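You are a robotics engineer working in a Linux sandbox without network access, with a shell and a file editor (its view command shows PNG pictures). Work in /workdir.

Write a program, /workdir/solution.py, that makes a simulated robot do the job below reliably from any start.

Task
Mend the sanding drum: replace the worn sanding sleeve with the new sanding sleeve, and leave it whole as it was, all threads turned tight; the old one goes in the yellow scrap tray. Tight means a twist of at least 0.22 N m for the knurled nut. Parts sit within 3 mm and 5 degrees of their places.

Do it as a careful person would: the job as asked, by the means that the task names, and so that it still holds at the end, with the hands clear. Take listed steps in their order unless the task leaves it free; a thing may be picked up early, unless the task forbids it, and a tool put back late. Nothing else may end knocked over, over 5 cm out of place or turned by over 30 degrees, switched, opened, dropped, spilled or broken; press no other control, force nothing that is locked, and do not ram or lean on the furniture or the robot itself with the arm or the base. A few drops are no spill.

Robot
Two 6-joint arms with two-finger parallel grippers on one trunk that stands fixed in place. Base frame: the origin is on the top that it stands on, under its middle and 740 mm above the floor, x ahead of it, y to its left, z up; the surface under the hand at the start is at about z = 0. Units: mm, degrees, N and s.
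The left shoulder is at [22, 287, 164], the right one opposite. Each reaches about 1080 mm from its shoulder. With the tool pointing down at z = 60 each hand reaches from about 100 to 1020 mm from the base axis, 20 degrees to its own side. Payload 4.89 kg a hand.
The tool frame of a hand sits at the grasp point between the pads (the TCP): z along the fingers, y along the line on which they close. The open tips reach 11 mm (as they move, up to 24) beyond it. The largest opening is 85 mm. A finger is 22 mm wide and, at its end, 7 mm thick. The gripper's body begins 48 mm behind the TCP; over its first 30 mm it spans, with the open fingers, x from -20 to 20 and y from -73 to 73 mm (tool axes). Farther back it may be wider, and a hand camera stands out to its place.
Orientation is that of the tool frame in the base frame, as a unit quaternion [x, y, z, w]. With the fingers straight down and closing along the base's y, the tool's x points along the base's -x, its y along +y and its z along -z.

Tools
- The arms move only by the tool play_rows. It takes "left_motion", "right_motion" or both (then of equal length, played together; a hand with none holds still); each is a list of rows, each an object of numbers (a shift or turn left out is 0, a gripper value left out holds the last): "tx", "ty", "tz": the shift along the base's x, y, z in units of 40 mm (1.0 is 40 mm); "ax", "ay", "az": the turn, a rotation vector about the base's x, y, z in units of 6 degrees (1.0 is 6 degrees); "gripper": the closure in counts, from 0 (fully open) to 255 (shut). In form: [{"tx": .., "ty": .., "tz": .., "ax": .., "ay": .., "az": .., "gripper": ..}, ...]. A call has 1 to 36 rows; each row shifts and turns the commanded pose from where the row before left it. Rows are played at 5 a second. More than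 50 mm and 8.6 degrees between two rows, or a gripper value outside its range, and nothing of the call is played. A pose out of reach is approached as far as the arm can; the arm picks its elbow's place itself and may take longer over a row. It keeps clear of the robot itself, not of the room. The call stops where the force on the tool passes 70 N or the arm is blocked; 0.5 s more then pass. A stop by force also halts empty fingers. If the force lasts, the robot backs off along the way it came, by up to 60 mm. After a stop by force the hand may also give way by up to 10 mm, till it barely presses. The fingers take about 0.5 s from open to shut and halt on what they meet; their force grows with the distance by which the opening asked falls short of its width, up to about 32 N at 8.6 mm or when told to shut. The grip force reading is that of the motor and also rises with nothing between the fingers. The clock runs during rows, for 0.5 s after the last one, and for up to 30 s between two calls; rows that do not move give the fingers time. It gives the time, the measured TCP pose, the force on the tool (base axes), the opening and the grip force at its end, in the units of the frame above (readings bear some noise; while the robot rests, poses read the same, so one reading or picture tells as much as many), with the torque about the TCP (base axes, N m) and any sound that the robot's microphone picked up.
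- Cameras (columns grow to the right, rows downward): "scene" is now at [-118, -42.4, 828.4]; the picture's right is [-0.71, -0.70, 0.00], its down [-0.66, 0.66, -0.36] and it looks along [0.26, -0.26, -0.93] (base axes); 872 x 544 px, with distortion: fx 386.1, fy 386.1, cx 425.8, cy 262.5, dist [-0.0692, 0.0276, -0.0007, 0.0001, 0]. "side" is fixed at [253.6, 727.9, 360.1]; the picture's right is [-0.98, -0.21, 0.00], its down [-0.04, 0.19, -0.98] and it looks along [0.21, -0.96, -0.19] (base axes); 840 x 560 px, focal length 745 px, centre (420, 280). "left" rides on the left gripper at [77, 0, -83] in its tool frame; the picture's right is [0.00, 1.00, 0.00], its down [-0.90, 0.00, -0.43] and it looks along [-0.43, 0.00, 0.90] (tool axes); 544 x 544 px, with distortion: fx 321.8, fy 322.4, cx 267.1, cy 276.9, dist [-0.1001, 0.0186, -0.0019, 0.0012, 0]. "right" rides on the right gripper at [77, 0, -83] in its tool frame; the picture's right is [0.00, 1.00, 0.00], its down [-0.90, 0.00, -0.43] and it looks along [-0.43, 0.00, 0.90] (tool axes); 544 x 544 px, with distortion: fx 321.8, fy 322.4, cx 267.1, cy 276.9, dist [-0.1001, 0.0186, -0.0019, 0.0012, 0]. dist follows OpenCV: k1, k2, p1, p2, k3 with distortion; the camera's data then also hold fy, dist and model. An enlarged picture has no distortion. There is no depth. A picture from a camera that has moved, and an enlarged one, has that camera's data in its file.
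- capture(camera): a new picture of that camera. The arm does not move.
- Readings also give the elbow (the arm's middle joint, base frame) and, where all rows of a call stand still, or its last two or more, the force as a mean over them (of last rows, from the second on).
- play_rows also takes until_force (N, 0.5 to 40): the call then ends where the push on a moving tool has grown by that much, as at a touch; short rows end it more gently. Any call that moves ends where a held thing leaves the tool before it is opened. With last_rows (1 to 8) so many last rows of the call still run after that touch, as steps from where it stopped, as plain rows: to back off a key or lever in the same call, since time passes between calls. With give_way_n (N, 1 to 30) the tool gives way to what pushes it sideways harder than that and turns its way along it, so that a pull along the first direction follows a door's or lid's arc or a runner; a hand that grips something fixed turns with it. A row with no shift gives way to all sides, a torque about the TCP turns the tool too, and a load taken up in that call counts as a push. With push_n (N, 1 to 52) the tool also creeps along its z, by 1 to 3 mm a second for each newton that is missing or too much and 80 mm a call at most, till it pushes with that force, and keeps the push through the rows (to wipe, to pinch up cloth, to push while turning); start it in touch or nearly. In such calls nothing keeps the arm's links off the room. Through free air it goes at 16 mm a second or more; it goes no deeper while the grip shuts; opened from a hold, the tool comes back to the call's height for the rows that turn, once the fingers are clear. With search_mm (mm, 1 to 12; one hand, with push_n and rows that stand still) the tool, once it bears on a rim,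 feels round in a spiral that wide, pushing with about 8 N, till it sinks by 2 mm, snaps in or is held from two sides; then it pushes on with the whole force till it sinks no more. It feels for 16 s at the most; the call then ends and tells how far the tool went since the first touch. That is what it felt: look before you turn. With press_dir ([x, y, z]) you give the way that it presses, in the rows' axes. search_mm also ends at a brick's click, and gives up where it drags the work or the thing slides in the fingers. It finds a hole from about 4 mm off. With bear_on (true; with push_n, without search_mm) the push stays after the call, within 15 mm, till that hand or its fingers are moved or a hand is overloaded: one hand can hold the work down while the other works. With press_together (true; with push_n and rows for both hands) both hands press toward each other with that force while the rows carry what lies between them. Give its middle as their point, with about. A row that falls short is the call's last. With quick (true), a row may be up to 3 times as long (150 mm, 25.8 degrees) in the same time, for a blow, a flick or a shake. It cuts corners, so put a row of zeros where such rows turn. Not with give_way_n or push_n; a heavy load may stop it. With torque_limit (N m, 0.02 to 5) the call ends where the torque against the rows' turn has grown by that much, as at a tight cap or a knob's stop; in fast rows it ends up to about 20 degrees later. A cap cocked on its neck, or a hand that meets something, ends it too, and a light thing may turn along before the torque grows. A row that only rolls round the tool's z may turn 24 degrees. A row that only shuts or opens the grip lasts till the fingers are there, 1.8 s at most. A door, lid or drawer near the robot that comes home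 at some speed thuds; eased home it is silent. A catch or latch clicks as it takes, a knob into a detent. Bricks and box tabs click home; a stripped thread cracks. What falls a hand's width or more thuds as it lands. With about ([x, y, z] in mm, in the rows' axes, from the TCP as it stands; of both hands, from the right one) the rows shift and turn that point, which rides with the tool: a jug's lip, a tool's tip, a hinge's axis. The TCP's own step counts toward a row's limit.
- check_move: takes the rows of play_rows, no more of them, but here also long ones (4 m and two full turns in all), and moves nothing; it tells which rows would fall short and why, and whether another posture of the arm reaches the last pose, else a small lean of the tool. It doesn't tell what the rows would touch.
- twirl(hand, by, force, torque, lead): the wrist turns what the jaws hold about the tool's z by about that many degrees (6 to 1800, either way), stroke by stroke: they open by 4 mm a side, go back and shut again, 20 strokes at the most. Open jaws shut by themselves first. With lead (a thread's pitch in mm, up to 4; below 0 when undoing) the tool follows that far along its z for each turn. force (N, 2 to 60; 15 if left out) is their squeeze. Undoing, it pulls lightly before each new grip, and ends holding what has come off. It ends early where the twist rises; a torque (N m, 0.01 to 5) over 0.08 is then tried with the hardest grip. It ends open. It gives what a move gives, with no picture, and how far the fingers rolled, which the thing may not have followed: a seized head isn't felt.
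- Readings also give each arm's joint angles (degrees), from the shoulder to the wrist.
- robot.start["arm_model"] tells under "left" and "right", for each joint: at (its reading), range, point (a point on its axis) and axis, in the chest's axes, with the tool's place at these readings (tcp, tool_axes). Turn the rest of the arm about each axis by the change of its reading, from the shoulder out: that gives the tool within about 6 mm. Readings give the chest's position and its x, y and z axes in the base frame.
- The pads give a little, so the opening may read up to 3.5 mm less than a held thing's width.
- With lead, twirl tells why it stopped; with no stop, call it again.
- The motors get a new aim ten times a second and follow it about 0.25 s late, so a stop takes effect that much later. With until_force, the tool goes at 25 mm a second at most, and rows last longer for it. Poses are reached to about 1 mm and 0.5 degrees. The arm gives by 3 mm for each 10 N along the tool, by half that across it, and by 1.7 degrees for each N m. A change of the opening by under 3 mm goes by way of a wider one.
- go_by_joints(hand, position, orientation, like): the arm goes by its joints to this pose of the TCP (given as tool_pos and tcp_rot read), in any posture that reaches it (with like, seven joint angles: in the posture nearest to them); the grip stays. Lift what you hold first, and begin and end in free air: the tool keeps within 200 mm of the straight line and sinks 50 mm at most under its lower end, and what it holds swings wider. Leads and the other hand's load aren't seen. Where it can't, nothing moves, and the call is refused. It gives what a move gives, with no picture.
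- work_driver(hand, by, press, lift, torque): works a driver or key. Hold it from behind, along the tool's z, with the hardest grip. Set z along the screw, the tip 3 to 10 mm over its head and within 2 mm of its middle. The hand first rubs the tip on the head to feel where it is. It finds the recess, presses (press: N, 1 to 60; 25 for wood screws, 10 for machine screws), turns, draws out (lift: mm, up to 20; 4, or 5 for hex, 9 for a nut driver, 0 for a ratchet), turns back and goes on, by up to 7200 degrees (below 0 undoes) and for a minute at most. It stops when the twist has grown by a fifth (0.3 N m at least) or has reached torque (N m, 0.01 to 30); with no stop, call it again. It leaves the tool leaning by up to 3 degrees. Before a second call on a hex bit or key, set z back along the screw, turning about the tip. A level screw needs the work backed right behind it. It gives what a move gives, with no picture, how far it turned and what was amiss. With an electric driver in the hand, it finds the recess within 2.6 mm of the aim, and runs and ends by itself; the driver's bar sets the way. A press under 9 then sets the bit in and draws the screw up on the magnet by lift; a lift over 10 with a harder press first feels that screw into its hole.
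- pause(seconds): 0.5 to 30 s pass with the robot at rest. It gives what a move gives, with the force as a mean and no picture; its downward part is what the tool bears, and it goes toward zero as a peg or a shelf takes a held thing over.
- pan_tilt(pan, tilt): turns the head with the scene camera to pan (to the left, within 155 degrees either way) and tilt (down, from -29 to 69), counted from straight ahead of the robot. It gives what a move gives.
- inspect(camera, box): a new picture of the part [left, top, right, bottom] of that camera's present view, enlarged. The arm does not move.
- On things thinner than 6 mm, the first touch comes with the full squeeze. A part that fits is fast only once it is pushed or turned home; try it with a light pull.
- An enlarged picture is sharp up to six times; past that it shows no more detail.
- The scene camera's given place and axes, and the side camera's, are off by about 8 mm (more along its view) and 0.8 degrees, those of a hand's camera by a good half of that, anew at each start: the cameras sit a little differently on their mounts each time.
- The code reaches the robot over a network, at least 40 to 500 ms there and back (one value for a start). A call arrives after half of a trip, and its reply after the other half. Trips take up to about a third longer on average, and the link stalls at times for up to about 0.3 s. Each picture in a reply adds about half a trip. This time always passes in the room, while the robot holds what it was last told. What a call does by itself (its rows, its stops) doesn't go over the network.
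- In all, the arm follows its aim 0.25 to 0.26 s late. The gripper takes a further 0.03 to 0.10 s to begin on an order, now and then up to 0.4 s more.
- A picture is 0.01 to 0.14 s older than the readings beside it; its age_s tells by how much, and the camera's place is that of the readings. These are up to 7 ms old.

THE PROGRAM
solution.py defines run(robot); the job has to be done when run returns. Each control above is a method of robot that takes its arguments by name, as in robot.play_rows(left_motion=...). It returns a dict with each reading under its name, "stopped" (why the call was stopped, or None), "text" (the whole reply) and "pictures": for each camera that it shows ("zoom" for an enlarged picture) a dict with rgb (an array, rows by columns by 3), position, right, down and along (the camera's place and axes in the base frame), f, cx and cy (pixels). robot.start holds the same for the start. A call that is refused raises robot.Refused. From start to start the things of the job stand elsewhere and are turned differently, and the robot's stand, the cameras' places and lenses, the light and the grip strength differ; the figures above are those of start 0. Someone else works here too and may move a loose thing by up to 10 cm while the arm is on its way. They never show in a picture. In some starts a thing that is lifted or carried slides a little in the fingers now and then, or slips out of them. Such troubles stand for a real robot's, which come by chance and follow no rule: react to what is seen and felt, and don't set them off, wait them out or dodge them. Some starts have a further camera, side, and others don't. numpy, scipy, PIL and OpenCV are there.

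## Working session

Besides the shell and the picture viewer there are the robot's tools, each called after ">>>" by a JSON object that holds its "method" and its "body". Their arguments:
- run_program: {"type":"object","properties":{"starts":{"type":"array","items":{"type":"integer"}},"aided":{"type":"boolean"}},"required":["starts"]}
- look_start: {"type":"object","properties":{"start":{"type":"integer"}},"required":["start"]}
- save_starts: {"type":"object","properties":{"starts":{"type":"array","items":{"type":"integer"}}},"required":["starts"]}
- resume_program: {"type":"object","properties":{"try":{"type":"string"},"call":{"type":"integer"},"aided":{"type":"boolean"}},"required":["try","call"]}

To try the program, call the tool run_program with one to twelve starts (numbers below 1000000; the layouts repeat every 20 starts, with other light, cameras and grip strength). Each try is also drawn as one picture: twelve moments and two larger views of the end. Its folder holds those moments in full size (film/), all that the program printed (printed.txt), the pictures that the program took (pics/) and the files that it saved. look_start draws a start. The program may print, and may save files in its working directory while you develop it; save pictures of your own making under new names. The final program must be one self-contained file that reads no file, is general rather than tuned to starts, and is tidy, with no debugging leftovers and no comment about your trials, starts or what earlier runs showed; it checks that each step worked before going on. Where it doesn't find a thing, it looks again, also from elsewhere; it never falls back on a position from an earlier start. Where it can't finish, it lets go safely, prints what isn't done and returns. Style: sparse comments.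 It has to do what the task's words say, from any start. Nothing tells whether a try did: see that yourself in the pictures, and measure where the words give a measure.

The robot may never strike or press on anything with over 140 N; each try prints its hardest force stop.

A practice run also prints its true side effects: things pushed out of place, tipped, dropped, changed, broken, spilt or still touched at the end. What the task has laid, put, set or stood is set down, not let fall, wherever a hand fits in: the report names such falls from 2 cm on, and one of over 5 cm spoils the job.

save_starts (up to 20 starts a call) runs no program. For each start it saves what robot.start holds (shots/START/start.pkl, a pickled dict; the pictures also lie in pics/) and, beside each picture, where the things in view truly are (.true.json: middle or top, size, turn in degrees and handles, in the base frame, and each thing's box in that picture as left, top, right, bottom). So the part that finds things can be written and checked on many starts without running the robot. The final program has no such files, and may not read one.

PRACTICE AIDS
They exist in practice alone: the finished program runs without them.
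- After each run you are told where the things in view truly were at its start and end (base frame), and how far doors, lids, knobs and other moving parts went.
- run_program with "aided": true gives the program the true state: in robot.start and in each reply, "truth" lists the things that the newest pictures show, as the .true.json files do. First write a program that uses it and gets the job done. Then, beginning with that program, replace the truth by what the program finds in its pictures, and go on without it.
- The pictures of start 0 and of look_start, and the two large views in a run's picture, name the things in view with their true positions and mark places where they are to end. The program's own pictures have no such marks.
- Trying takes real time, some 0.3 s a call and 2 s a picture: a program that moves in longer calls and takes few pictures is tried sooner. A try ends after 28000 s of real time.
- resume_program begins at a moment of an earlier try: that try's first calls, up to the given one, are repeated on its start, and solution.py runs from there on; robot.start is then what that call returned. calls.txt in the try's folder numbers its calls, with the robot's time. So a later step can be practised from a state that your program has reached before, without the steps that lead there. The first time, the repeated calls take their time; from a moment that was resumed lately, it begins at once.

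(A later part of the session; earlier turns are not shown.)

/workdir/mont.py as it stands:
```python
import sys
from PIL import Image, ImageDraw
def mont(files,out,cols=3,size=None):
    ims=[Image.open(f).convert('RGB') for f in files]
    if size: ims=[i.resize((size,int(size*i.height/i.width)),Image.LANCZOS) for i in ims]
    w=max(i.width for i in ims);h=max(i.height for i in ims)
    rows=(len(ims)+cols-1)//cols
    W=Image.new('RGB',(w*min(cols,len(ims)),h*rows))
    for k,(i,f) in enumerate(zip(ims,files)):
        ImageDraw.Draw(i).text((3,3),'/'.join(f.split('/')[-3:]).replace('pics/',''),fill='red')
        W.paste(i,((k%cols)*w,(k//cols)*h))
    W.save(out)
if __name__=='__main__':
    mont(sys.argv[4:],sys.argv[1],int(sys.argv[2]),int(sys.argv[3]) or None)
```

```bash
cd /workdir && cat runs/010_start2/printed.txt | cut -c1-250 | tail -120
```

```text
## pressure plate t=226.5 p=259.7 -59.8 21.9 e=1.7 -2.4 0.7 F=-0.1 0.5 0.4 M=-0.03 0.01 0.0 w=53.2 ff=30.5  
play_  err [-1.1 -0.4  1. ] t=228.5 p=258.2 -60.6 166.0 e=1.7 -2.4 0.7 F=-0.1 -0.5 -0.1 M=-0.01 0.02 -0.03 w=53.2 ff=30.6  
play_  err [0.1 0.6 1.1] t=230.4 p=350.1 32.6 166.1 e=1.7 -2.4 0.7 F=-0.4 0.3 -0.4 M=-0.01 -0.02 0.03 w=53.2 ff=30.8  
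play_  err [ 0.4 -0.4  1.3] t=232.3 p=353.4 31.6 155.3 e=1.7 -2.4 0.7 F=1.1 -0.5 -0.7 M=0.04 0.0 0.03 w=53.2 ff=30.5  
play_  err [ 0.8 -0.8  1. ] t=233.4 p=353.4 31.6 153.7 e=1.7 -2.4 0.7 F=0.0 0.3 -0.4 M=0.0 -0.04 0.01 w=53.2 ff=30.7  
play_  err [ 0.4 -1.3  0.5] t=234.5 p=352.6 31.5 153.5 e=1.7 -2.4 0.7 F=0.1 0.0 0.2 M=-0.04 -0.03 -0.02 w=53.2 ff=30.3  
play_  err [ 0.1 -0.7  0.8] t=235.6 p=352.7 32.6 154.3 e=1.7 -2.4 0.7 F=0.1 -0.2 -0.5 M=-0.01 0.0 0.02 w=53.2 ff=30.8  
## hover (3, 0) t=235.6 p=352.7 32.6 154.3 e=1.7 -2.4 0.7 F=0.1 -0.2 -0.5 M=-0.01 0.0 0.02 w=53.2 ff=30.8  
play_ {'until_force': 4} err [-0.2  0.7 12.7] t=237.0 p=352.8 32.7 150.7 e=1.7 -2.4 0.7 F=0.3 -0.4 0.1 M=-0.03 -0.01 0.0 w=53.2 ff=30.7 stopped in row 4 (right hand): the force on the tool changed by as much as was asked; the commanded pose now l 
##   down t=237.0 p=352.8 32.7 150.7 e=1.7 -2.4 0.7 F=0.3 -0.4 0.1 M=-0.03 -0.01 0.0 w=53.2 ff=30.7 stopped in row 4 (right hand): the force on the tool changed by as much as was asked; the commanded pose now l 
play_ {'push_n': 6, 'search_mm': 4} err [ -2.   -1.2 -36.9] t=244.5 p=350.8 31.5 113.8 e=1.7 -2.3 0.7 F=-0.3 0.0 0.6 M=0.03 0.02 0.01 w=53.2 ff=30.5 stopped in row 2 (right hand): it sank and bears again, or is held from two sides; the commanded pose
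##   search t=244.5 p=350.8 31.5 113.8 e=1.7 -2.3 0.7 F=-0.3 0.0 0.6 M=0.03 0.02 0.01 w=53.2 ff=30.5 stopped in row 2 (right hand): it sank and bears again, or is held from two sides; the commanded pose is now t ['the right tool went since the first 
play_  err [-0.7 -0.3  0.3] t=246.2 p=349.3 33.2 154.3 e=1.7 -2.3 0.7 F=-0.1 0.2 0.1 M=0.01 0.0 -0.02 w=53.2 ff=31.1  
play_  err [-0.4 -0.1 -0.1] t=247.3 p=350.3 33.7 153.6 e=1.7 -2.3 0.7 F=-0.9 -0.2 -0.9 M=0.05 -0.04 0.03 w=53.2 ff=30.6  
play_  err [-0.1  0.  -0.5] t=248.4 p=350.3 33.6 153.6 e=1.7 -2.3 0.7 F=-0.6 0.2 -0.5 M=-0.02 -0.02 0.0 w=53.2 ff=31.0  
play_  err [ 0.2  0.1 -0.9] t=249.5 p=350.3 33.6 153.6 e=1.7 -2.3 0.7 F=-0.3 0.1 -1.2 M=0.02 0.0 -0.01 w=53.2 ff=30.8  
## hover (0, 1.5) t=249.5 p=350.3 33.6 153.6 e=1.7 -2.3 0.7 F=-0.3 0.1 -1.2 M=0.02 0.0 -0.01 w=53.2 ff=30.8  
play_ {'until_force': 4} err [-0.1 -0.2 12.1] t=251.1 p=349.9 33.3 150.1 e=1.7 -2.3 0.7 F=-0.7 -1.1 0.6 M=-0.01 -0.01 0.02 w=53.2 ff=31.0 stopped in row 5 (right hand): the force on the tool changed by as much as was asked; the commanded pose now l 
##   down t=251.1 p=349.9 33.3 150.1 e=1.7 -2.3 0.7 F=-0.7 -1.1 0.6 M=-0.01 -0.01 0.02 w=53.2 ff=31.0 stopped in row 5 (right hand): the force on the tool changed by as much as was asked; the commanded pose now l 
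play_ {'push_n': 6, 'search_mm': 4} err [  0.9  -1.6 -36.4] t=257.3 p=350.8 31.7 113.7 e=1.6 -2.1 0.7 F=-0.9 -0.9 1.2 M=0.04 0.01 0.03 w=53.2 ff=30.6 stopped in row 2 (right hand): it sank and bears again, or is held from two sides; the commanded pos
##   search t=257.3 p=350.8 31.7 113.7 e=1.6 -2.1 0.7 F=-0.9 -0.9 1.2 M=0.04 0.01 0.03 w=53.2 ff=30.6 stopped in row 2 (right hand): it sank and bears again, or is held from two sides; the commanded pose is now t ['the right tool went since the first
play_  err [ 0.9  0.7 -0.5] t=259.0 p=350.9 32.7 153.5 e=1.5 -2.1 0.5 F=-1.0 0.2 -1.2 M=-0.03 -0.01 -0.01 w=53.2 ff=31.2  
play_  err [0.7 0.8 0. ] t=260.1 p=349.8 32.1 154.5 e=1.5 -2.1 0.5 F=0.6 0.2 -0.9 M=0.0 -0.02 0.0 w=53.2 ff=30.9  
play_  err [0.5 0.9 0.2] t=261.2 p=349.8 32.1 154.2 e=1.5 -2.1 0.5 F=0.0 -0.6 -0.6 M=0.02 0.01 0.01 w=53.2 ff=30.9  
## hover (0, 0) t=261.2 p=349.8 32.1 154.2 e=1.5 -2.1 0.5 F=0.0 -0.6 -0.6 M=0.02 0.01 0.01 w=53.2 ff=30.9  
play_ {'until_force': 4} err [ 0.2  0.  -0.9] t=263.7 p=350.2 32.0 137.1 e=1.5 -2.1 0.5 F=-0.1 -0.9 -1.6 M=0.01 0.0 0.0 w=53.2 ff=31.0  
##   down t=263.7 p=350.2 32.0 137.1 e=1.5 -2.1 0.5 F=-0.1 -0.9 -1.6 M=0.01 0.0 0.0 w=53.2 ff=31.0  
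play_ {'until_force': 4} err [ 0.4 -0.2 25.8] t=265.1 p=350.4 31.8 130.8 e=1.5 -2.1 0.5 F=-0.6 -0.2 0.3 M=0.02 0.0 -0.04 w=53.2 ff=31.1 stopped in row 4 (right hand): the force on the tool changed by as much as was asked; the commanded pose now l 
##   seat t=265.1 p=350.4 31.8 130.8 e=1.5 -2.1 0.5 F=-0.6 -0.2 0.3 M=0.02 0.0 -0.04 w=53.2 ff=31.1 stopped in row 4 (right hand): the force on the tool changed by as much as was asked; the commanded pose now l 
play_  err [0.1 0.  0. ] t=266.2 p=350.5 31.8 130.8 e=1.5 -2.1 0.5 F=-0.2 0.8 0.5 M=0.03 -0.03 0.0 w=72.1 ff=0.0  
play_  err [-0.2  0.7  0.5] t=267.7 p=349.8 32.7 190.5 e=1.5 -2.1 0.5 F=0.0 -0.1 0.6 M=0.0 0.02 -0.02 w=72.1 ff=0.0  
## {'name': 'pressure plate', 'centre': [350.0, 32.0, 97.0], 'yaw': -90.0, 'tilt': 0, 'size': [53.0, 53.0, 9.0]}
play_  err [ 1.9 -0.2 -1. ] t=269.7 p=241.4 29.8 189.0 e=1.5 -2.2 0.7 F=-0.6 -0.4 0.1 M=-0.03 -0.02 -0.02 w=72.1 ff=0.0  
play_  err [-1.5  0.3 -0.8] t=271.2 p=238.0 30.3 31.2 e=1.4 -2.1 0.5 F=-0.4 -0.6 -0.6 M=0.0 0.01 0.03 w=75.2 ff=0.0  
play_  err [-0.5  0.1 -0.2] t=272.7 p=239.0 30.1 21.8 e=1.5 -2.1 0.5 F=0.8 0.1 -0.1 M=-0.01 0.01 -0.01 w=75.2 ff=0.0  
play_  err [-0.5  0.1 -0.1] t=274.5 p=239.0 30.1 21.9 e=1.5 -2.2 0.5 F=0.5 0.1 0.4 M=-0.02 0.0 0.02 w=53.8 ff=30.8  
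## guide disc t=274.5 p=239.0 30.1 21.9 e=1.5 -2.2 0.5 F=0.5 0.1 0.4 M=-0.02 0.0 0.02 w=53.8 ff=30.8  
play_  err [ 0.3 -1.5 -0.2] t=276.5 p=239.8 28.5 164.8 e=1.5 -2.1 0.5 F=-1.6 0.5 -0.7 M=0.0 0.01 0.05 w=53.8 ff=30.7  
play_  err [-1.8  0.3 -1. ] t=278.2 p=348.2 32.3 164.0 e=1.5 -2.2 0.5 F=0.0 -0.5 -1.3 M=-0.02 0.01 -0.01 w=53.8 ff=31.0  
play_  err [-1.5  0.7 -0.5] t=280.1 p=351.5 32.7 153.5 e=1.5 -2.2 0.5 F=0.2 -0.4 0.1 M=0.03 0.02 -0.01 w=53.8 ff=30.7  
play_  err [-0.4  1.3  0. ] t=281.2 p=354.1 32.6 154.5 e=1.5 -2.2 0.5 F=-0.1 -0.3 0.0 M=-0.01 -0.05 0.0 w=53.8 ff=31.2  
play_  err [-0.5  0.8  0.2] t=282.2 p=352.9 31.5 154.2 e=1.5 -2.2 0.5 F=0.0 0.0 0.2 M=0.0 0.0 -0.01 w=53.8 ff=31.3  
play_  err [-0.6  0.3  0.4] t=283.3 p=352.9 31.5 154.2 e=1.5 -2.2 0.5 F=0.3 0.1 0.2 M=0.01 0.03 0.01 w=53.8 ff=30.4  
## hover (3, 0) t=283.3 p=352.9 31.5 154.2 e=1.5 -2.2 0.5 F=0.3 0.1 0.2 M=0.01 0.03 0.01 w=53.8 ff=30.4  
play_ {'until_force': 4} err [ 0.  -0.4 12.7] t=284.8 p=353.0 31.6 150.7 e=1.5 -2.2 0.5 F=0.3 0.0 0.5 M=-0.01 0.01 0.01 w=53.8 ff=30.8 stopped in row 4 (right hand): the force on the tool changed by as much as was asked; the commanded pose now l 
##   down t=284.8 p=353.0 31.6 150.7 e=1.5 -2.2 0.5 F=0.3 0.0 0.5 M=-0.01 0.01 0.01 w=53.8 ff=30.8 stopped in row 4 (right hand): the force on the tool changed by as much as was asked; the commanded pose now l 
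play_ {'push_n': 6, 'search_mm': 4} err [ -3.6   0.  -27.8] t=291.5 p=349.4 31.6 122.9 e=1.5 -2.1 0.5 F=-0.9 -0.7 0.6 M=-0.07 0.0 0.02 w=53.8 ff=30.1 stopped in row 2 (right hand): it sank and bears again, or is held from two sides; the commanded pos
##   search t=291.5 p=349.4 31.6 122.9 e=1.5 -2.1 0.5 F=-0.9 -0.7 0.6 M=-0.07 0.0 0.02 w=53.8 ff=30.1 stopped in row 2 (right hand): it sank and bears again, or is held from two sides; the commanded pose is now t ['the right tool went since the first
play_  err [-0.1 -0.8  0.5] t=293.1 p=349.9 32.7 154.5 e=1.5 -2.1 0.5 F=0.4 -0.4 -0.3 M=-0.01 -0.01 0.01 w=53.8 ff=30.5  
play_  err [-0.1  0.1  1. ] t=294.2 p=350.0 34.4 154.5 e=1.5 -2.1 0.7 F=-0.2 -0.4 -1.0 M=0.05 0.0 -0.01 w=53.8 ff=30.6  
play_  err [-0.1 -0.2  0.2] t=295.3 p=350.0 33.2 153.2 e=1.5 -2.1 0.5 F=-0.6 -0.6 -0.1 M=0.02 0.0 0.01 w=53.8 ff=30.1  
play_  err [ 0.1 -0.5  0.1] t=296.4 p=350.2 33.2 153.9 e=1.5 -2.1 0.5 F=-0.3 0.3 -0.8 M=0.0 -0.02 0.0 w=53.8 ff=30.3  
## hover (0, 1.5) t=296.4 p=350.2 33.2 153.9 e=1.5 -2.1 0.5 F=-0.3 0.3 -0.8 M=0.0 -0.02 0.0 w=53.8 ff=30.3  
play_ {'until_force': 4} err [-0.3 -0.6 11.8] t=298.0 p=349.7 32.9 149.8 e=1.5 -2.1 0.5 F=-0.2 0.0 1.0 M=-0.02 0.02 -0.01 w=53.8 ff=30.5 stopped in row 4 (right hand): the force on the tool changed by as much as was asked; the commanded pose now l 
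##   down t=298.0 p=349.7 32.9 149.8 e=1.5 -2.1 0.5 F=-0.2 0.0 1.0 M=-0.02 0.02 -0.01 w=53.8 ff=30.5 stopped in row 4 (right hand): the force on the tool changed by as much as was asked; the commanded pose now l 
play_ {'push_n': 6, 'search_mm': 4} err [ -0.4  -1.2 -27.1] t=304.0 p=349.3 31.7 122.7 e=1.4 -1.8 0.7 F=-0.7 0.1 0.1 M=-0.01 0.04 0.02 w=53.8 ff=31.0 stopped in row 2 (right hand): it sank and bears again, or is held from two sides; the commanded pos
##   search t=304.0 p=349.3 31.7 122.7 e=1.4 -1.8 0.7 F=-0.7 0.1 0.1 M=-0.01 0.04 0.02 w=53.8 ff=31.0 stopped in row 2 (right hand): it sank and bears again, or is held from two sides; the commanded pose is now t ['the right tool went since the first
play_  err [-0.8  0.2 -0.5] t=305.7 p=349.2 32.2 153.5 e=1.2 -2.0 0.7 F=0.4 -0.1 0.0 M=-0.02 0.0 -0.03 w=53.8 ff=30.6  
play_  err [-0.6  0.4 -0.2] t=306.8 p=350.2 32.2 154.3 e=1.2 -2.0 0.7 F=-0.8 -0.3 -0.4 M=-0.01 -0.04 -0.01 w=53.8 ff=30.2  
## hover (0, 0) t=306.8 p=350.2 32.2 154.3 e=1.2 -2.0 0.7 F=-0.8 -0.3 -0.4 M=-0.01 -0.04 -0.01 w=53.8 ff=30.2  
play_ {'until_force': 4} err [-0.1  0.  10.9] t=308.5 p=349.9 32.0 148.9 e=1.2 -2.0 0.7 F=-1.1 0.2 0.2 M=0.04 0.04 0.0 w=53.8 ff=30.7 stopped in row 5 (right hand): the force on the tool changed by as much as was asked; the commanded pose now l 
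##   down t=308.5 p=349.9 32.0 148.9 e=1.2 -2.0 0.7 F=-1.1 0.2 0.2 M=0.04 0.04 0.0 w=53.8 ff=30.7 stopped in row 5 (right hand): the force on the tool changed by as much as was asked; the commanded pose now l 
play_ {'push_n': 6, 'search_mm': 4} err [ -0.5  -0.6 -26.1] t=315.2 p=349.4 31.4 122.8 e=1.4 -2.0 0.7 F=0.0 0.7 0.8 M=0.01 -0.03 0.02 w=53.8 ff=30.7 stopped in row 2 (right hand): it sank and bears again, or is held from two sides; the commanded pose
##   search t=315.2 p=349.4 31.4 122.8 e=1.4 -2.0 0.7 F=0.0 0.7 0.8 M=0.01 -0.03 0.02 w=53.8 ff=30.7 stopped in row 2 (right hand): it sank and bears again, or is held from two sides; the commanded pose is now t ['the right tool went since the first 
play_ {'until_force': 4} err [-0.1  0.  17.8] t=316.3 p=349.3 31.4 122.8 e=1.4 -2.0 0.7 F=-0.4 0.7 0.4 M=-0.04 0.02 0.0 w=53.8 ff=30.4 stopped in row 2 (right hand): the force on the tool changed by as much as was asked; the commanded pose now l 
##   seat t=316.3 p=349.3 31.4 122.8 e=1.4 -2.0 0.7 F=-0.4 0.7 0.4 M=-0.04 0.02 0.0 w=53.8 ff=30.4 stopped in row 2 (right hand): the force on the tool changed by as much as was asked; the commanded pose now l 
play_  err [ 0.1  0.  -0.1] t=317.4 p=349.4 31.4 122.7 e=1.4 -2.0 0.7 F=0.2 -0.2 0.7 M=-0.02 -0.02 -0.01 w=72.0 ff=0.0  
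play_  err [ 2.1 -0.6 -1.9] t=318.9 p=352.1 31.4 188.1 e=1.4 -2.0 0.7 F=-0.1 0.1 0.0 M=0.03 0.03 0.03 w=72.0 ff=0.0  
## {'name': 'guide disc', 'centre': [350.0, 32.0, 107.0], 'yaw': -90.0, 'tilt': 0, 'size': [54.0, 54.0, 12.0]}
play_  err [ 1.2  1.4 -1.6] t=321.1 p=261.2 121.7 188.4 e=1.1 -2.0 0.7 F=-0.1 0.1 0.8 M=0.01 0.02 0.01 w=72.0 ff=0.0  
play_  err [-0.9  1.8 -0.8] t=322.6 p=259.1 122.1 35.2 e=1.2 -2.0 0.7 F=0.5 0.4 0.3 M=-0.01 0.0 -0.03 w=54.9 ff=0.0  
play_  err [-1.1  1.5 -0.1] t=324.1 p=258.9 121.8 25.9 e=1.2 -1.8 0.7 F=0.2 -0.4 -0.5 M=-0.01 -0.01 0.0 w=54.9 ff=0.1  
play_  err [-1.1  1.4 -0.1] t=325.9 p=258.9 121.7 25.9 e=1.2 -1.8 0.7 F=0.0 0.2 -0.1 M=0.01 0.01 0.0 w=33.5 ff=30.8  
## knurled nut t=325.9 p=258.9 121.7 25.9 e=1.2 -1.8 0.7 F=0.0 0.2 -0.1 M=0.01 0.01 0.0 w=33.5 ff=30.8  
play_  err [-0.8  0.6  0.7] t=328.0 p=259.2 120.9 170.7 e=1.4 -2.0 0.7 F=0.5 1.4 -0.5 M=-0.01 -0.01 0.0 w=33.5 ff=31.1  
play_  err [-0.3  1.2  0.6] t=329.9 p=349.7 33.2 170.6 e=1.5 -2.1 0.7 F=-0.3 0.7 -0.5 M=0.05 -0.01 -0.04 w=33.5 ff=30.7  
play_  err [ 0.1 -0.6 -0.1] t=332.8 p=350.1 31.4 169.9 e=1.4 -1.9 -160.1 F=0.4 0.2 -0.3 M=0.02 0.0 0.01 w=33.5 ff=30.7  
play_  err [-0.5 -1.  -0.3] t=334.6 p=352.5 31.0 159.7 e=1.4 -1.9 -160.2 F=-0.2 -0.3 -0.5 M=0.03 -0.02 0.01 w=33.5 ff=31.0  
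play_  err [ 0.3 -0.9  0.2] t=335.7 p=353.8 32.1 160.5 e=1.4 -1.9 -160.2 F=-0.2 0.5 -0.9 M=-0.03 0.01 -0.03 w=33.5 ff=30.4  
play_  err [-0.1 -0.7  0.3] t=337.0 p=352.6 32.2 160.1 e=1.4 -1.9 -160.2 F=0.1 0.2 -0.6 M=0.02 -0.04 0.02 w=33.5 ff=30.6  
## hover (3, 0) t=337.0 p=352.6 32.2 160.1 e=1.4 -1.9 -160.2 F=0.1 0.2 -0.6 M=0.02 -0.04 0.02 w=33.5 ff=30.6  
play_ {'until_force': 4} err [-0.8  0.9 15.7] t=338.8 p=352.2 32.9 153.7 e=1.4 -1.9 -160.2 F=-0.3 0.3 0.0 M=-0.03 -0.02 -0.01 w=33.5 ff=30.5 stopped in row 6 (right hand): the force on the tool changed by as much as was asked; the commanded pose now 
##   down t=338.8 p=352.2 32.9 153.7 e=1.4 -1.9 -160.2 F=-0.3 0.3 0.0 M=-0.03 -0.02 -0.01 w=33.5 ff=30.5 stopped in row 6 (right hand): the force on the tool changed by as much as was asked; the commanded pose now l 
## {'name': 'knurled nut', 'centre': [351.0, 32.0, 137.0], 'yaw': 57.0, 'tilt': 2, 'size': [34.0, 34.0, 18.0]}
play_  err [ 0.3 -0.6 -0.3] t=340.4 p=350.3 32.9 159.7 e=1.4 -1.9 -160.2 F=0.0 -1.3 -1.6 M=0.01 -0.02 0.01 w=33.5 ff=30.3  
play_  err [ 0.7 -0.2  0.4] t=341.4 p=350.4 33.9 160.7 e=1.4 -1.9 -160.2 F=0.6 -0.5 -0.8 M=0.03 -0.02 0.0 w=33.5 ff=30.5  
play_  err [ 0.4 -0.4  0.3] t=342.5 p=349.7 33.3 159.9 e=1.4 -1.9 -160.2 F=0.3 0.7 0.0 M=-0.04 -0.02 0.0 w=33.5 ff=30.5  
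## hover (0, 1.5) t=342.5 p=349.7 33.3 159.9 e=1.4 -1.9 -160.2 F=0.3 0.7 0.0 M=-0.04 -0.02 0.0 w=33.5 ff=30.5  
play_ {'until_force': 4} err [ 0.7 -0.9  9.6] t=344.9 p=350.7 32.6 147.6 e=1.3 -1.9 -160.2 F=-0.9 -0.4 1.1 M=0.04 0.01 -0.04 w=33.5 ff=30.5 stopped in row 8 (right hand): the force on the tool changed by as much as was asked; the commanded pose now l
##   down t=344.9 p=350.7 32.6 147.6 e=1.3 -1.9 -160.2 F=-0.9 -0.4 1.1 M=0.04 0.01 -0.04 w=33.5 ff=30.5 stopped in row 8 (right hand): the force on the tool changed by as much as was asked; the commanded pose now l 
## {'name': 'knurled nut', 'centre': [350.0, 32.0, 131.0], 'yaw': 58.0, 'tilt': 0, 'size': [34.0, 34.0, 18.0]}
play_  err [-0.6  0.6 -0.9] t=346.4 p=349.4 32.6 159.1 e=1.4 -1.9 -160.2 F=0.6 0.5 -0.6 M=0.01 0.01 0.0 w=33.5 ff=30.5  
play_  err [-0.2  1.2 -1.3] t=347.5 p=350.4 32.6 159.6 e=1.4 -1.9 -160.2 F=-0.7 0.3 -0.7 M=0.01 -0.01 0.0 w=33.5 ff=30.6  
play_  err [-0.9  0.9 -1. ] t=348.6 p=349.3 31.7 160.3 e=1.4 -1.9 -160.2 F=0.0 0.0 -0.6 M=0.04 0.01 -0.01 w=33.5 ff=30.9  
play_  err [-0.7  0.4 -0.3] t=349.7 p=350.2 31.5 160.7 e=1.4 -1.9 -160.2 F=-0.2 -0.4 -2.0 M=-0.02 -0.01 -0.02 w=33.5 ff=31.2  
## hover (0, 0) t=349.7 p=350.2 31.5 160.7 e=1.4 -1.9 -160.2 F=-0.2 -0.4 -2.0 M=-0.02 -0.01 -0.02 w=33.5 ff=31.2  
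play_ {'until_force': 4} err [-0.3  0.5 15.1] t=351.6 p=349.7 32.5 153.1 e=1.4 -1.9 -160.2 F=0.2 -0.7 -1.3 M=0.0 -0.01 0.04 w=33.5 ff=30.2 stopped in row 6 (right hand): the force on the tool changed by as much as was asked; the commanded pose now l 
##   down t=351.6 p=349.7 32.5 153.1 e=1.4 -1.9 -160.2 F=0.2 -0.7 -1.3 M=0.0 -0.01 0.04 w=33.5 ff=30.2 stopped in row 6 (right hand): the force on the tool changed by as much as was asked; the commanded pose now l 
## {'name': 'knurled nut', 'centre': [349.0, 32.0, 136.0], 'yaw': 58.0, 'tilt': 0, 'size': [34.0, 34.0, 18.0]}
play_ {'push_n': 5} err [ 0.  -0.3 -5.7] t=355.9 p=349.7 32.2 146.3 e=1.2 -2.1 -130.2 F=4.3 -1.2 5.5 M=0.03 0.09 0.0 w=32.9 ff=29.4  
## first turn t=355.9 p=349.7 32.2 146.3 e=1.2 -2.1 -130.2 F=4.3 -1.2 5.5 M=0.03 0.09 0.0 w=32.9 ff=29.4  
## {'name': 'knurled nut', 'centre': [350.0, 32.0, 130.0], 'yaw': 92.0, 'tilt': 0, 'size': [34.0, 34.0, 18.0]}
play_  err [ 0.  0. -3.] t=357.3 p=349.7 32.2 146.3 e=1.2 -2.0 -130.4 F=4.8 0.6 -1.4 M=0.07 0.01 0.04 w=32.9 ff=29.2  
## pull 146.3 t=357.3 p=349.7 32.2 146.3 e=1.2 -2.0 -130.4 F=4.8 0.6 -1.4 M=0.07 0.01 0.04 w=32.9 ff=29.2  
play_  err [0. 0. 0.] t=358.4 p=349.7 32.2 146.3 e=1.2 -2.0 -130.4 F=3.7 -0.3 5.4 M=-0.01 0.05 0.01 w=32.9 ff=29.6  
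play_  err [-0.3 -0.4 -1.4] t=366.7 p=349.4 31.8 143.8 e=1.5 -2.2 -130.0 F=0.7 0.1 -0.7 M=0.0 -0.01 -0.01 w=33.0 ff=10.1  
## turn t=366.7 p=349.4 31.8 143.8 e=1.5 -2.2 -130.0 F=0.7 0.1 -0.7 M=0.0 -0.01 -0.01 w=33.0 ff=10.1  
## {'name': 'knurled nut', 'centre': [350.0, 32.0, 129.0], 'yaw': 125.0, 'tilt': 0, 'size': [34.0, 34.0, 18.0]}
play_  err [-0.5 -0.6 -2. ] t=374.9 p=349.2 31.6 142.0 e=1.3 -2.0 -130.3 F=0.5 -3.4 0.6 M=-0.03 0.04 0.03 w=33.0 ff=8.4  
## turn t=374.9 p=349.2 31.6 142.0 e=1.3 -2.0 -130.3 F=0.5 -3.4 0.6 M=-0.03 0.04 0.03 w=33.0 ff=8.4  
## {'name': 'knurled nut', 'centre': [350.0, 32.0, 127.0], 'yaw': 155.0, 'tilt': 0, 'size': [34.0, 34.0, 18.0]}
play_  err [-0.3 -0.1 -2.7] t=383.0 p=349.4 32.1 140.2 e=1.3 -2.1 -130.1 F=-0.3 0.5 -0.2 M=-0.01 0.03 0.0 w=33.0 ff=8.8  
## turn t=383.0 p=349.4 32.1 140.2 e=1.3 -2.1 -130.1 F=-0.3 0.5 -0.2 M=-0.01 0.03 0.0 w=33.0 ff=8.8  
## {'name': 'knurled nut', 'centre': [350.0, 32.0, 126.0], 'yaw': -174.0, 'tilt': 0, 'size': [34.0, 34.0, 18.0]}
play_  err [-0.3 -0.2 -3. ] t=391.2 p=349.4 32.0 138.7 e=1.5 -2.2 -130.1 F=-0.2 -3.1 -0.3 M=0.04 0.04 0.05 w=33.0 ff=9.2  
## turn t=391.2 p=349.4 32.0 138.7 e=1.5 -2.2 -130.1 F=-0.2 -3.1 -0.3 M=0.04 0.04 0.05 w=33.0 ff=9.2  
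## {'name': 'knurled nut', 'centre': [350.0, 32.0, 124.0], 'yaw': -144.0, 'tilt': 0, 'size': [34.0, 34.0, 18.0]}
twirl {'hand': 'right', 'by': 1080, 'force': 15, 'torque': 0.35, 'lead': 1.25} err [ 0.3  0.2 -4.3] t=447.6 p=350.0 32.4 137.4 e=-0.8 1.5 30.8 F=0.0 -0.2 -0.2 M=0.0 0.04 -0.02 w=50.3 ff=0.0 the twist at the wrist rose to the torque asked for ['finger
## twirl t=447.6 p=350.0 32.4 137.4 e=-0.8 1.5 30.8 F=0.0 -0.2 -0.2 M=0.0 0.04 -0.02 w=50.3 ff=0.0 the twist at the wrist rose to the torque asked for ['fingers rolled: 599.0', 'strokes: 6', 'stopped: the twist at the wrist rose to the torque asked f
## {'name': 'knurled nut', 'centre': [350.0, 32.0, 122.0], 'yaw': -45.0, 'tilt': 0, 'size': [34.0, 34.0, 18.0]}
```

```bash
cd /workdir && ls runs/010_start2/film; python3 - <<'E'
import pickle,numpy as np
for s in range(20):
    st=pickle.load(open(f'shots/{s}/start.pkl','rb'))
    print(s,st['left_tool_pos'],st['right_tool_pos'],st['right_tcp_rot'],list(st['pictures']), st['chest position'] if 'chest position' in st else '')
E
python3 mont.py v/a.png 3 700 $(ls runs/010_start2/film/*.png | sed -n '2p;4p;6p;8p;10p;13p')
```

```text
00_131s.png
01_148s.png
02_165s.png
03_180s.png
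04_205s.png
05_231s.png
06_259s.png
07_292s.png
08_326s.png
09_345s.png
10_391s.png
11_448s.png
0 [583.4, 128.6, 326.2] [490.8, -271.9, 342.2] [0.0, 1.0, 0.0, 0.0] ['scene', 'right', 'left', 'side'] [0.2, 0.0, 164.0]
1 [630.2, 262.4, 325.6] [450.4, -150.1, 414.4] [0.0, 1.0, 0.0, 0.001] ['scene', 'right', 'left', 'side'] [0.1, 0.3, 164.1]
2 [543.0, 141.6, 342.6] [500.8, -253.1, 373.4] [0.0, 1.0, 0.0, 0.0] ['scene', 'right', 'left', 'side'] [-0.0, -0.1, 163.9]
3 [528.1, 189.4, 319.4] [470.5, -305.6, 366.3] [0.0, 1.0, 0.0, 0.0] ['scene', 'right', 'left', 'side'] [-0.1, -0.0, 164.1]
4 [561.2, 1.7, 350.3] [478.9, -399.4, 360.4] [-0.001, 1.0, -0.001, 0.0] ['scene', 'right', 'left', 'side'] [0.0, -0.2, 164.2]
5 [454.3, 138.6, 403.2] [579.2, -235.3, 365.5] [0.0, 1.0, 0.0, 0.0] ['scene', 'right', 'left', 'side'] [0.1, -0.0, 164.2]
6 [581.7, 165.3, 327.7] [528.3, -189.0, 383.9] [0.0, 1.0, 0.0, 0.0] ['scene', 'right', 'left', 'side'] [0.1, 0.1, 164.0]
7 [638.1, 297.0, 330.7] [514.8, -222.9, 374.2] [0.0, 1.0, 0.0, 0.0] ['scene', 'right', 'left', 'side'] [0.0, 0.0, 164.0]
8 [473.3, 36.0, 394.2] [460.5, -392.0, 383.7] [-0.001, 1.0, -0.001, 0.001] ['scene', 'right', 'left', 'side'] [-0.2, -0.1, 164.0]
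9 [480.6, 289.6, 316.8] [577.9, -179.5, 320.7] [0.0, 1.0, 0.0, 0.0] ['scene', 'right', 'left', 'side'] [-0.0, 0.1, 164.0]
10 [514.6, 223.5, 393.7] [520.2, -210.0, 379.8] [0.0, 1.0, 0.0, 0.0] ['scene', 'right', 'left', 'side'] [0.1, 0.0, 164.0]
11 [510.7, 232.4, 405.0] [548.6, -261.3, 311.6] [0.0, 1.0, 0.0, 0.0] ['scene', 'right', 'left', 'side'] [0.1, 0.2, 164.1]
12 [515.0, 222.7, 359.6] [636.8, -297.9, 309.8] [0.0, 1.0, 0.0, 0.0] ['scene', 'right', 'left', 'side'] [-0.1, -0.2, 164.0]
13 [545.9, 247.7, 405.3] [552.3, -284.1, 368.2] [0.0, 1.0, 0.0, 0.0] ['scene', 'right', 'left', 'side'] [-0.1, -0.1, 164.0]
14 [497.4, 260.0, 409.4] [518.0, -215.7, 376.0] [0.0, 1.0, 0.0, 0.0] ['scene', 'right', 'left', 'side'] [-0.1, -0.0, 164.0]
15 [581.2, 134.4, 323.3] [599.0, -370.8, 370.6] [-0.001, 1.0, -0.002, 0.001] ['scene', 'right', 'left', 'side'] [0.1, -0.0, 164.0]
16 [561.8, 306.2, 398.7] [517.7, -215.5, 359.2] [0.0, 1.0, 0.0, 0.0] ['scene', 'right', 'left', 'side'] [-0.0, 0.1, 163.9]
17 [556.0, 321.7, 321.7] [459.4, -121.2, 380.1] [0.0, 1.0, 0.0, 0.001] ['scene', 'right', 'left', 'side'] [-0.1, 0.0, 163.9]
18 [528.4, 188.6, 404.7] [526.0, -195.5, 408.2] [0.0, 1.0, 0.0, 0.0] ['scene', 'right', 'left', 'side'] [-0.0, 0.1, 163.8]
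19 [459.9, 117.5, 372.1] [571.6, -233.7, 384.9] [0.0, 1.0, 0.0, 0.0] ['scene', 'right', 'left', 'side'] [0.0, 0.1, 164.0]
```

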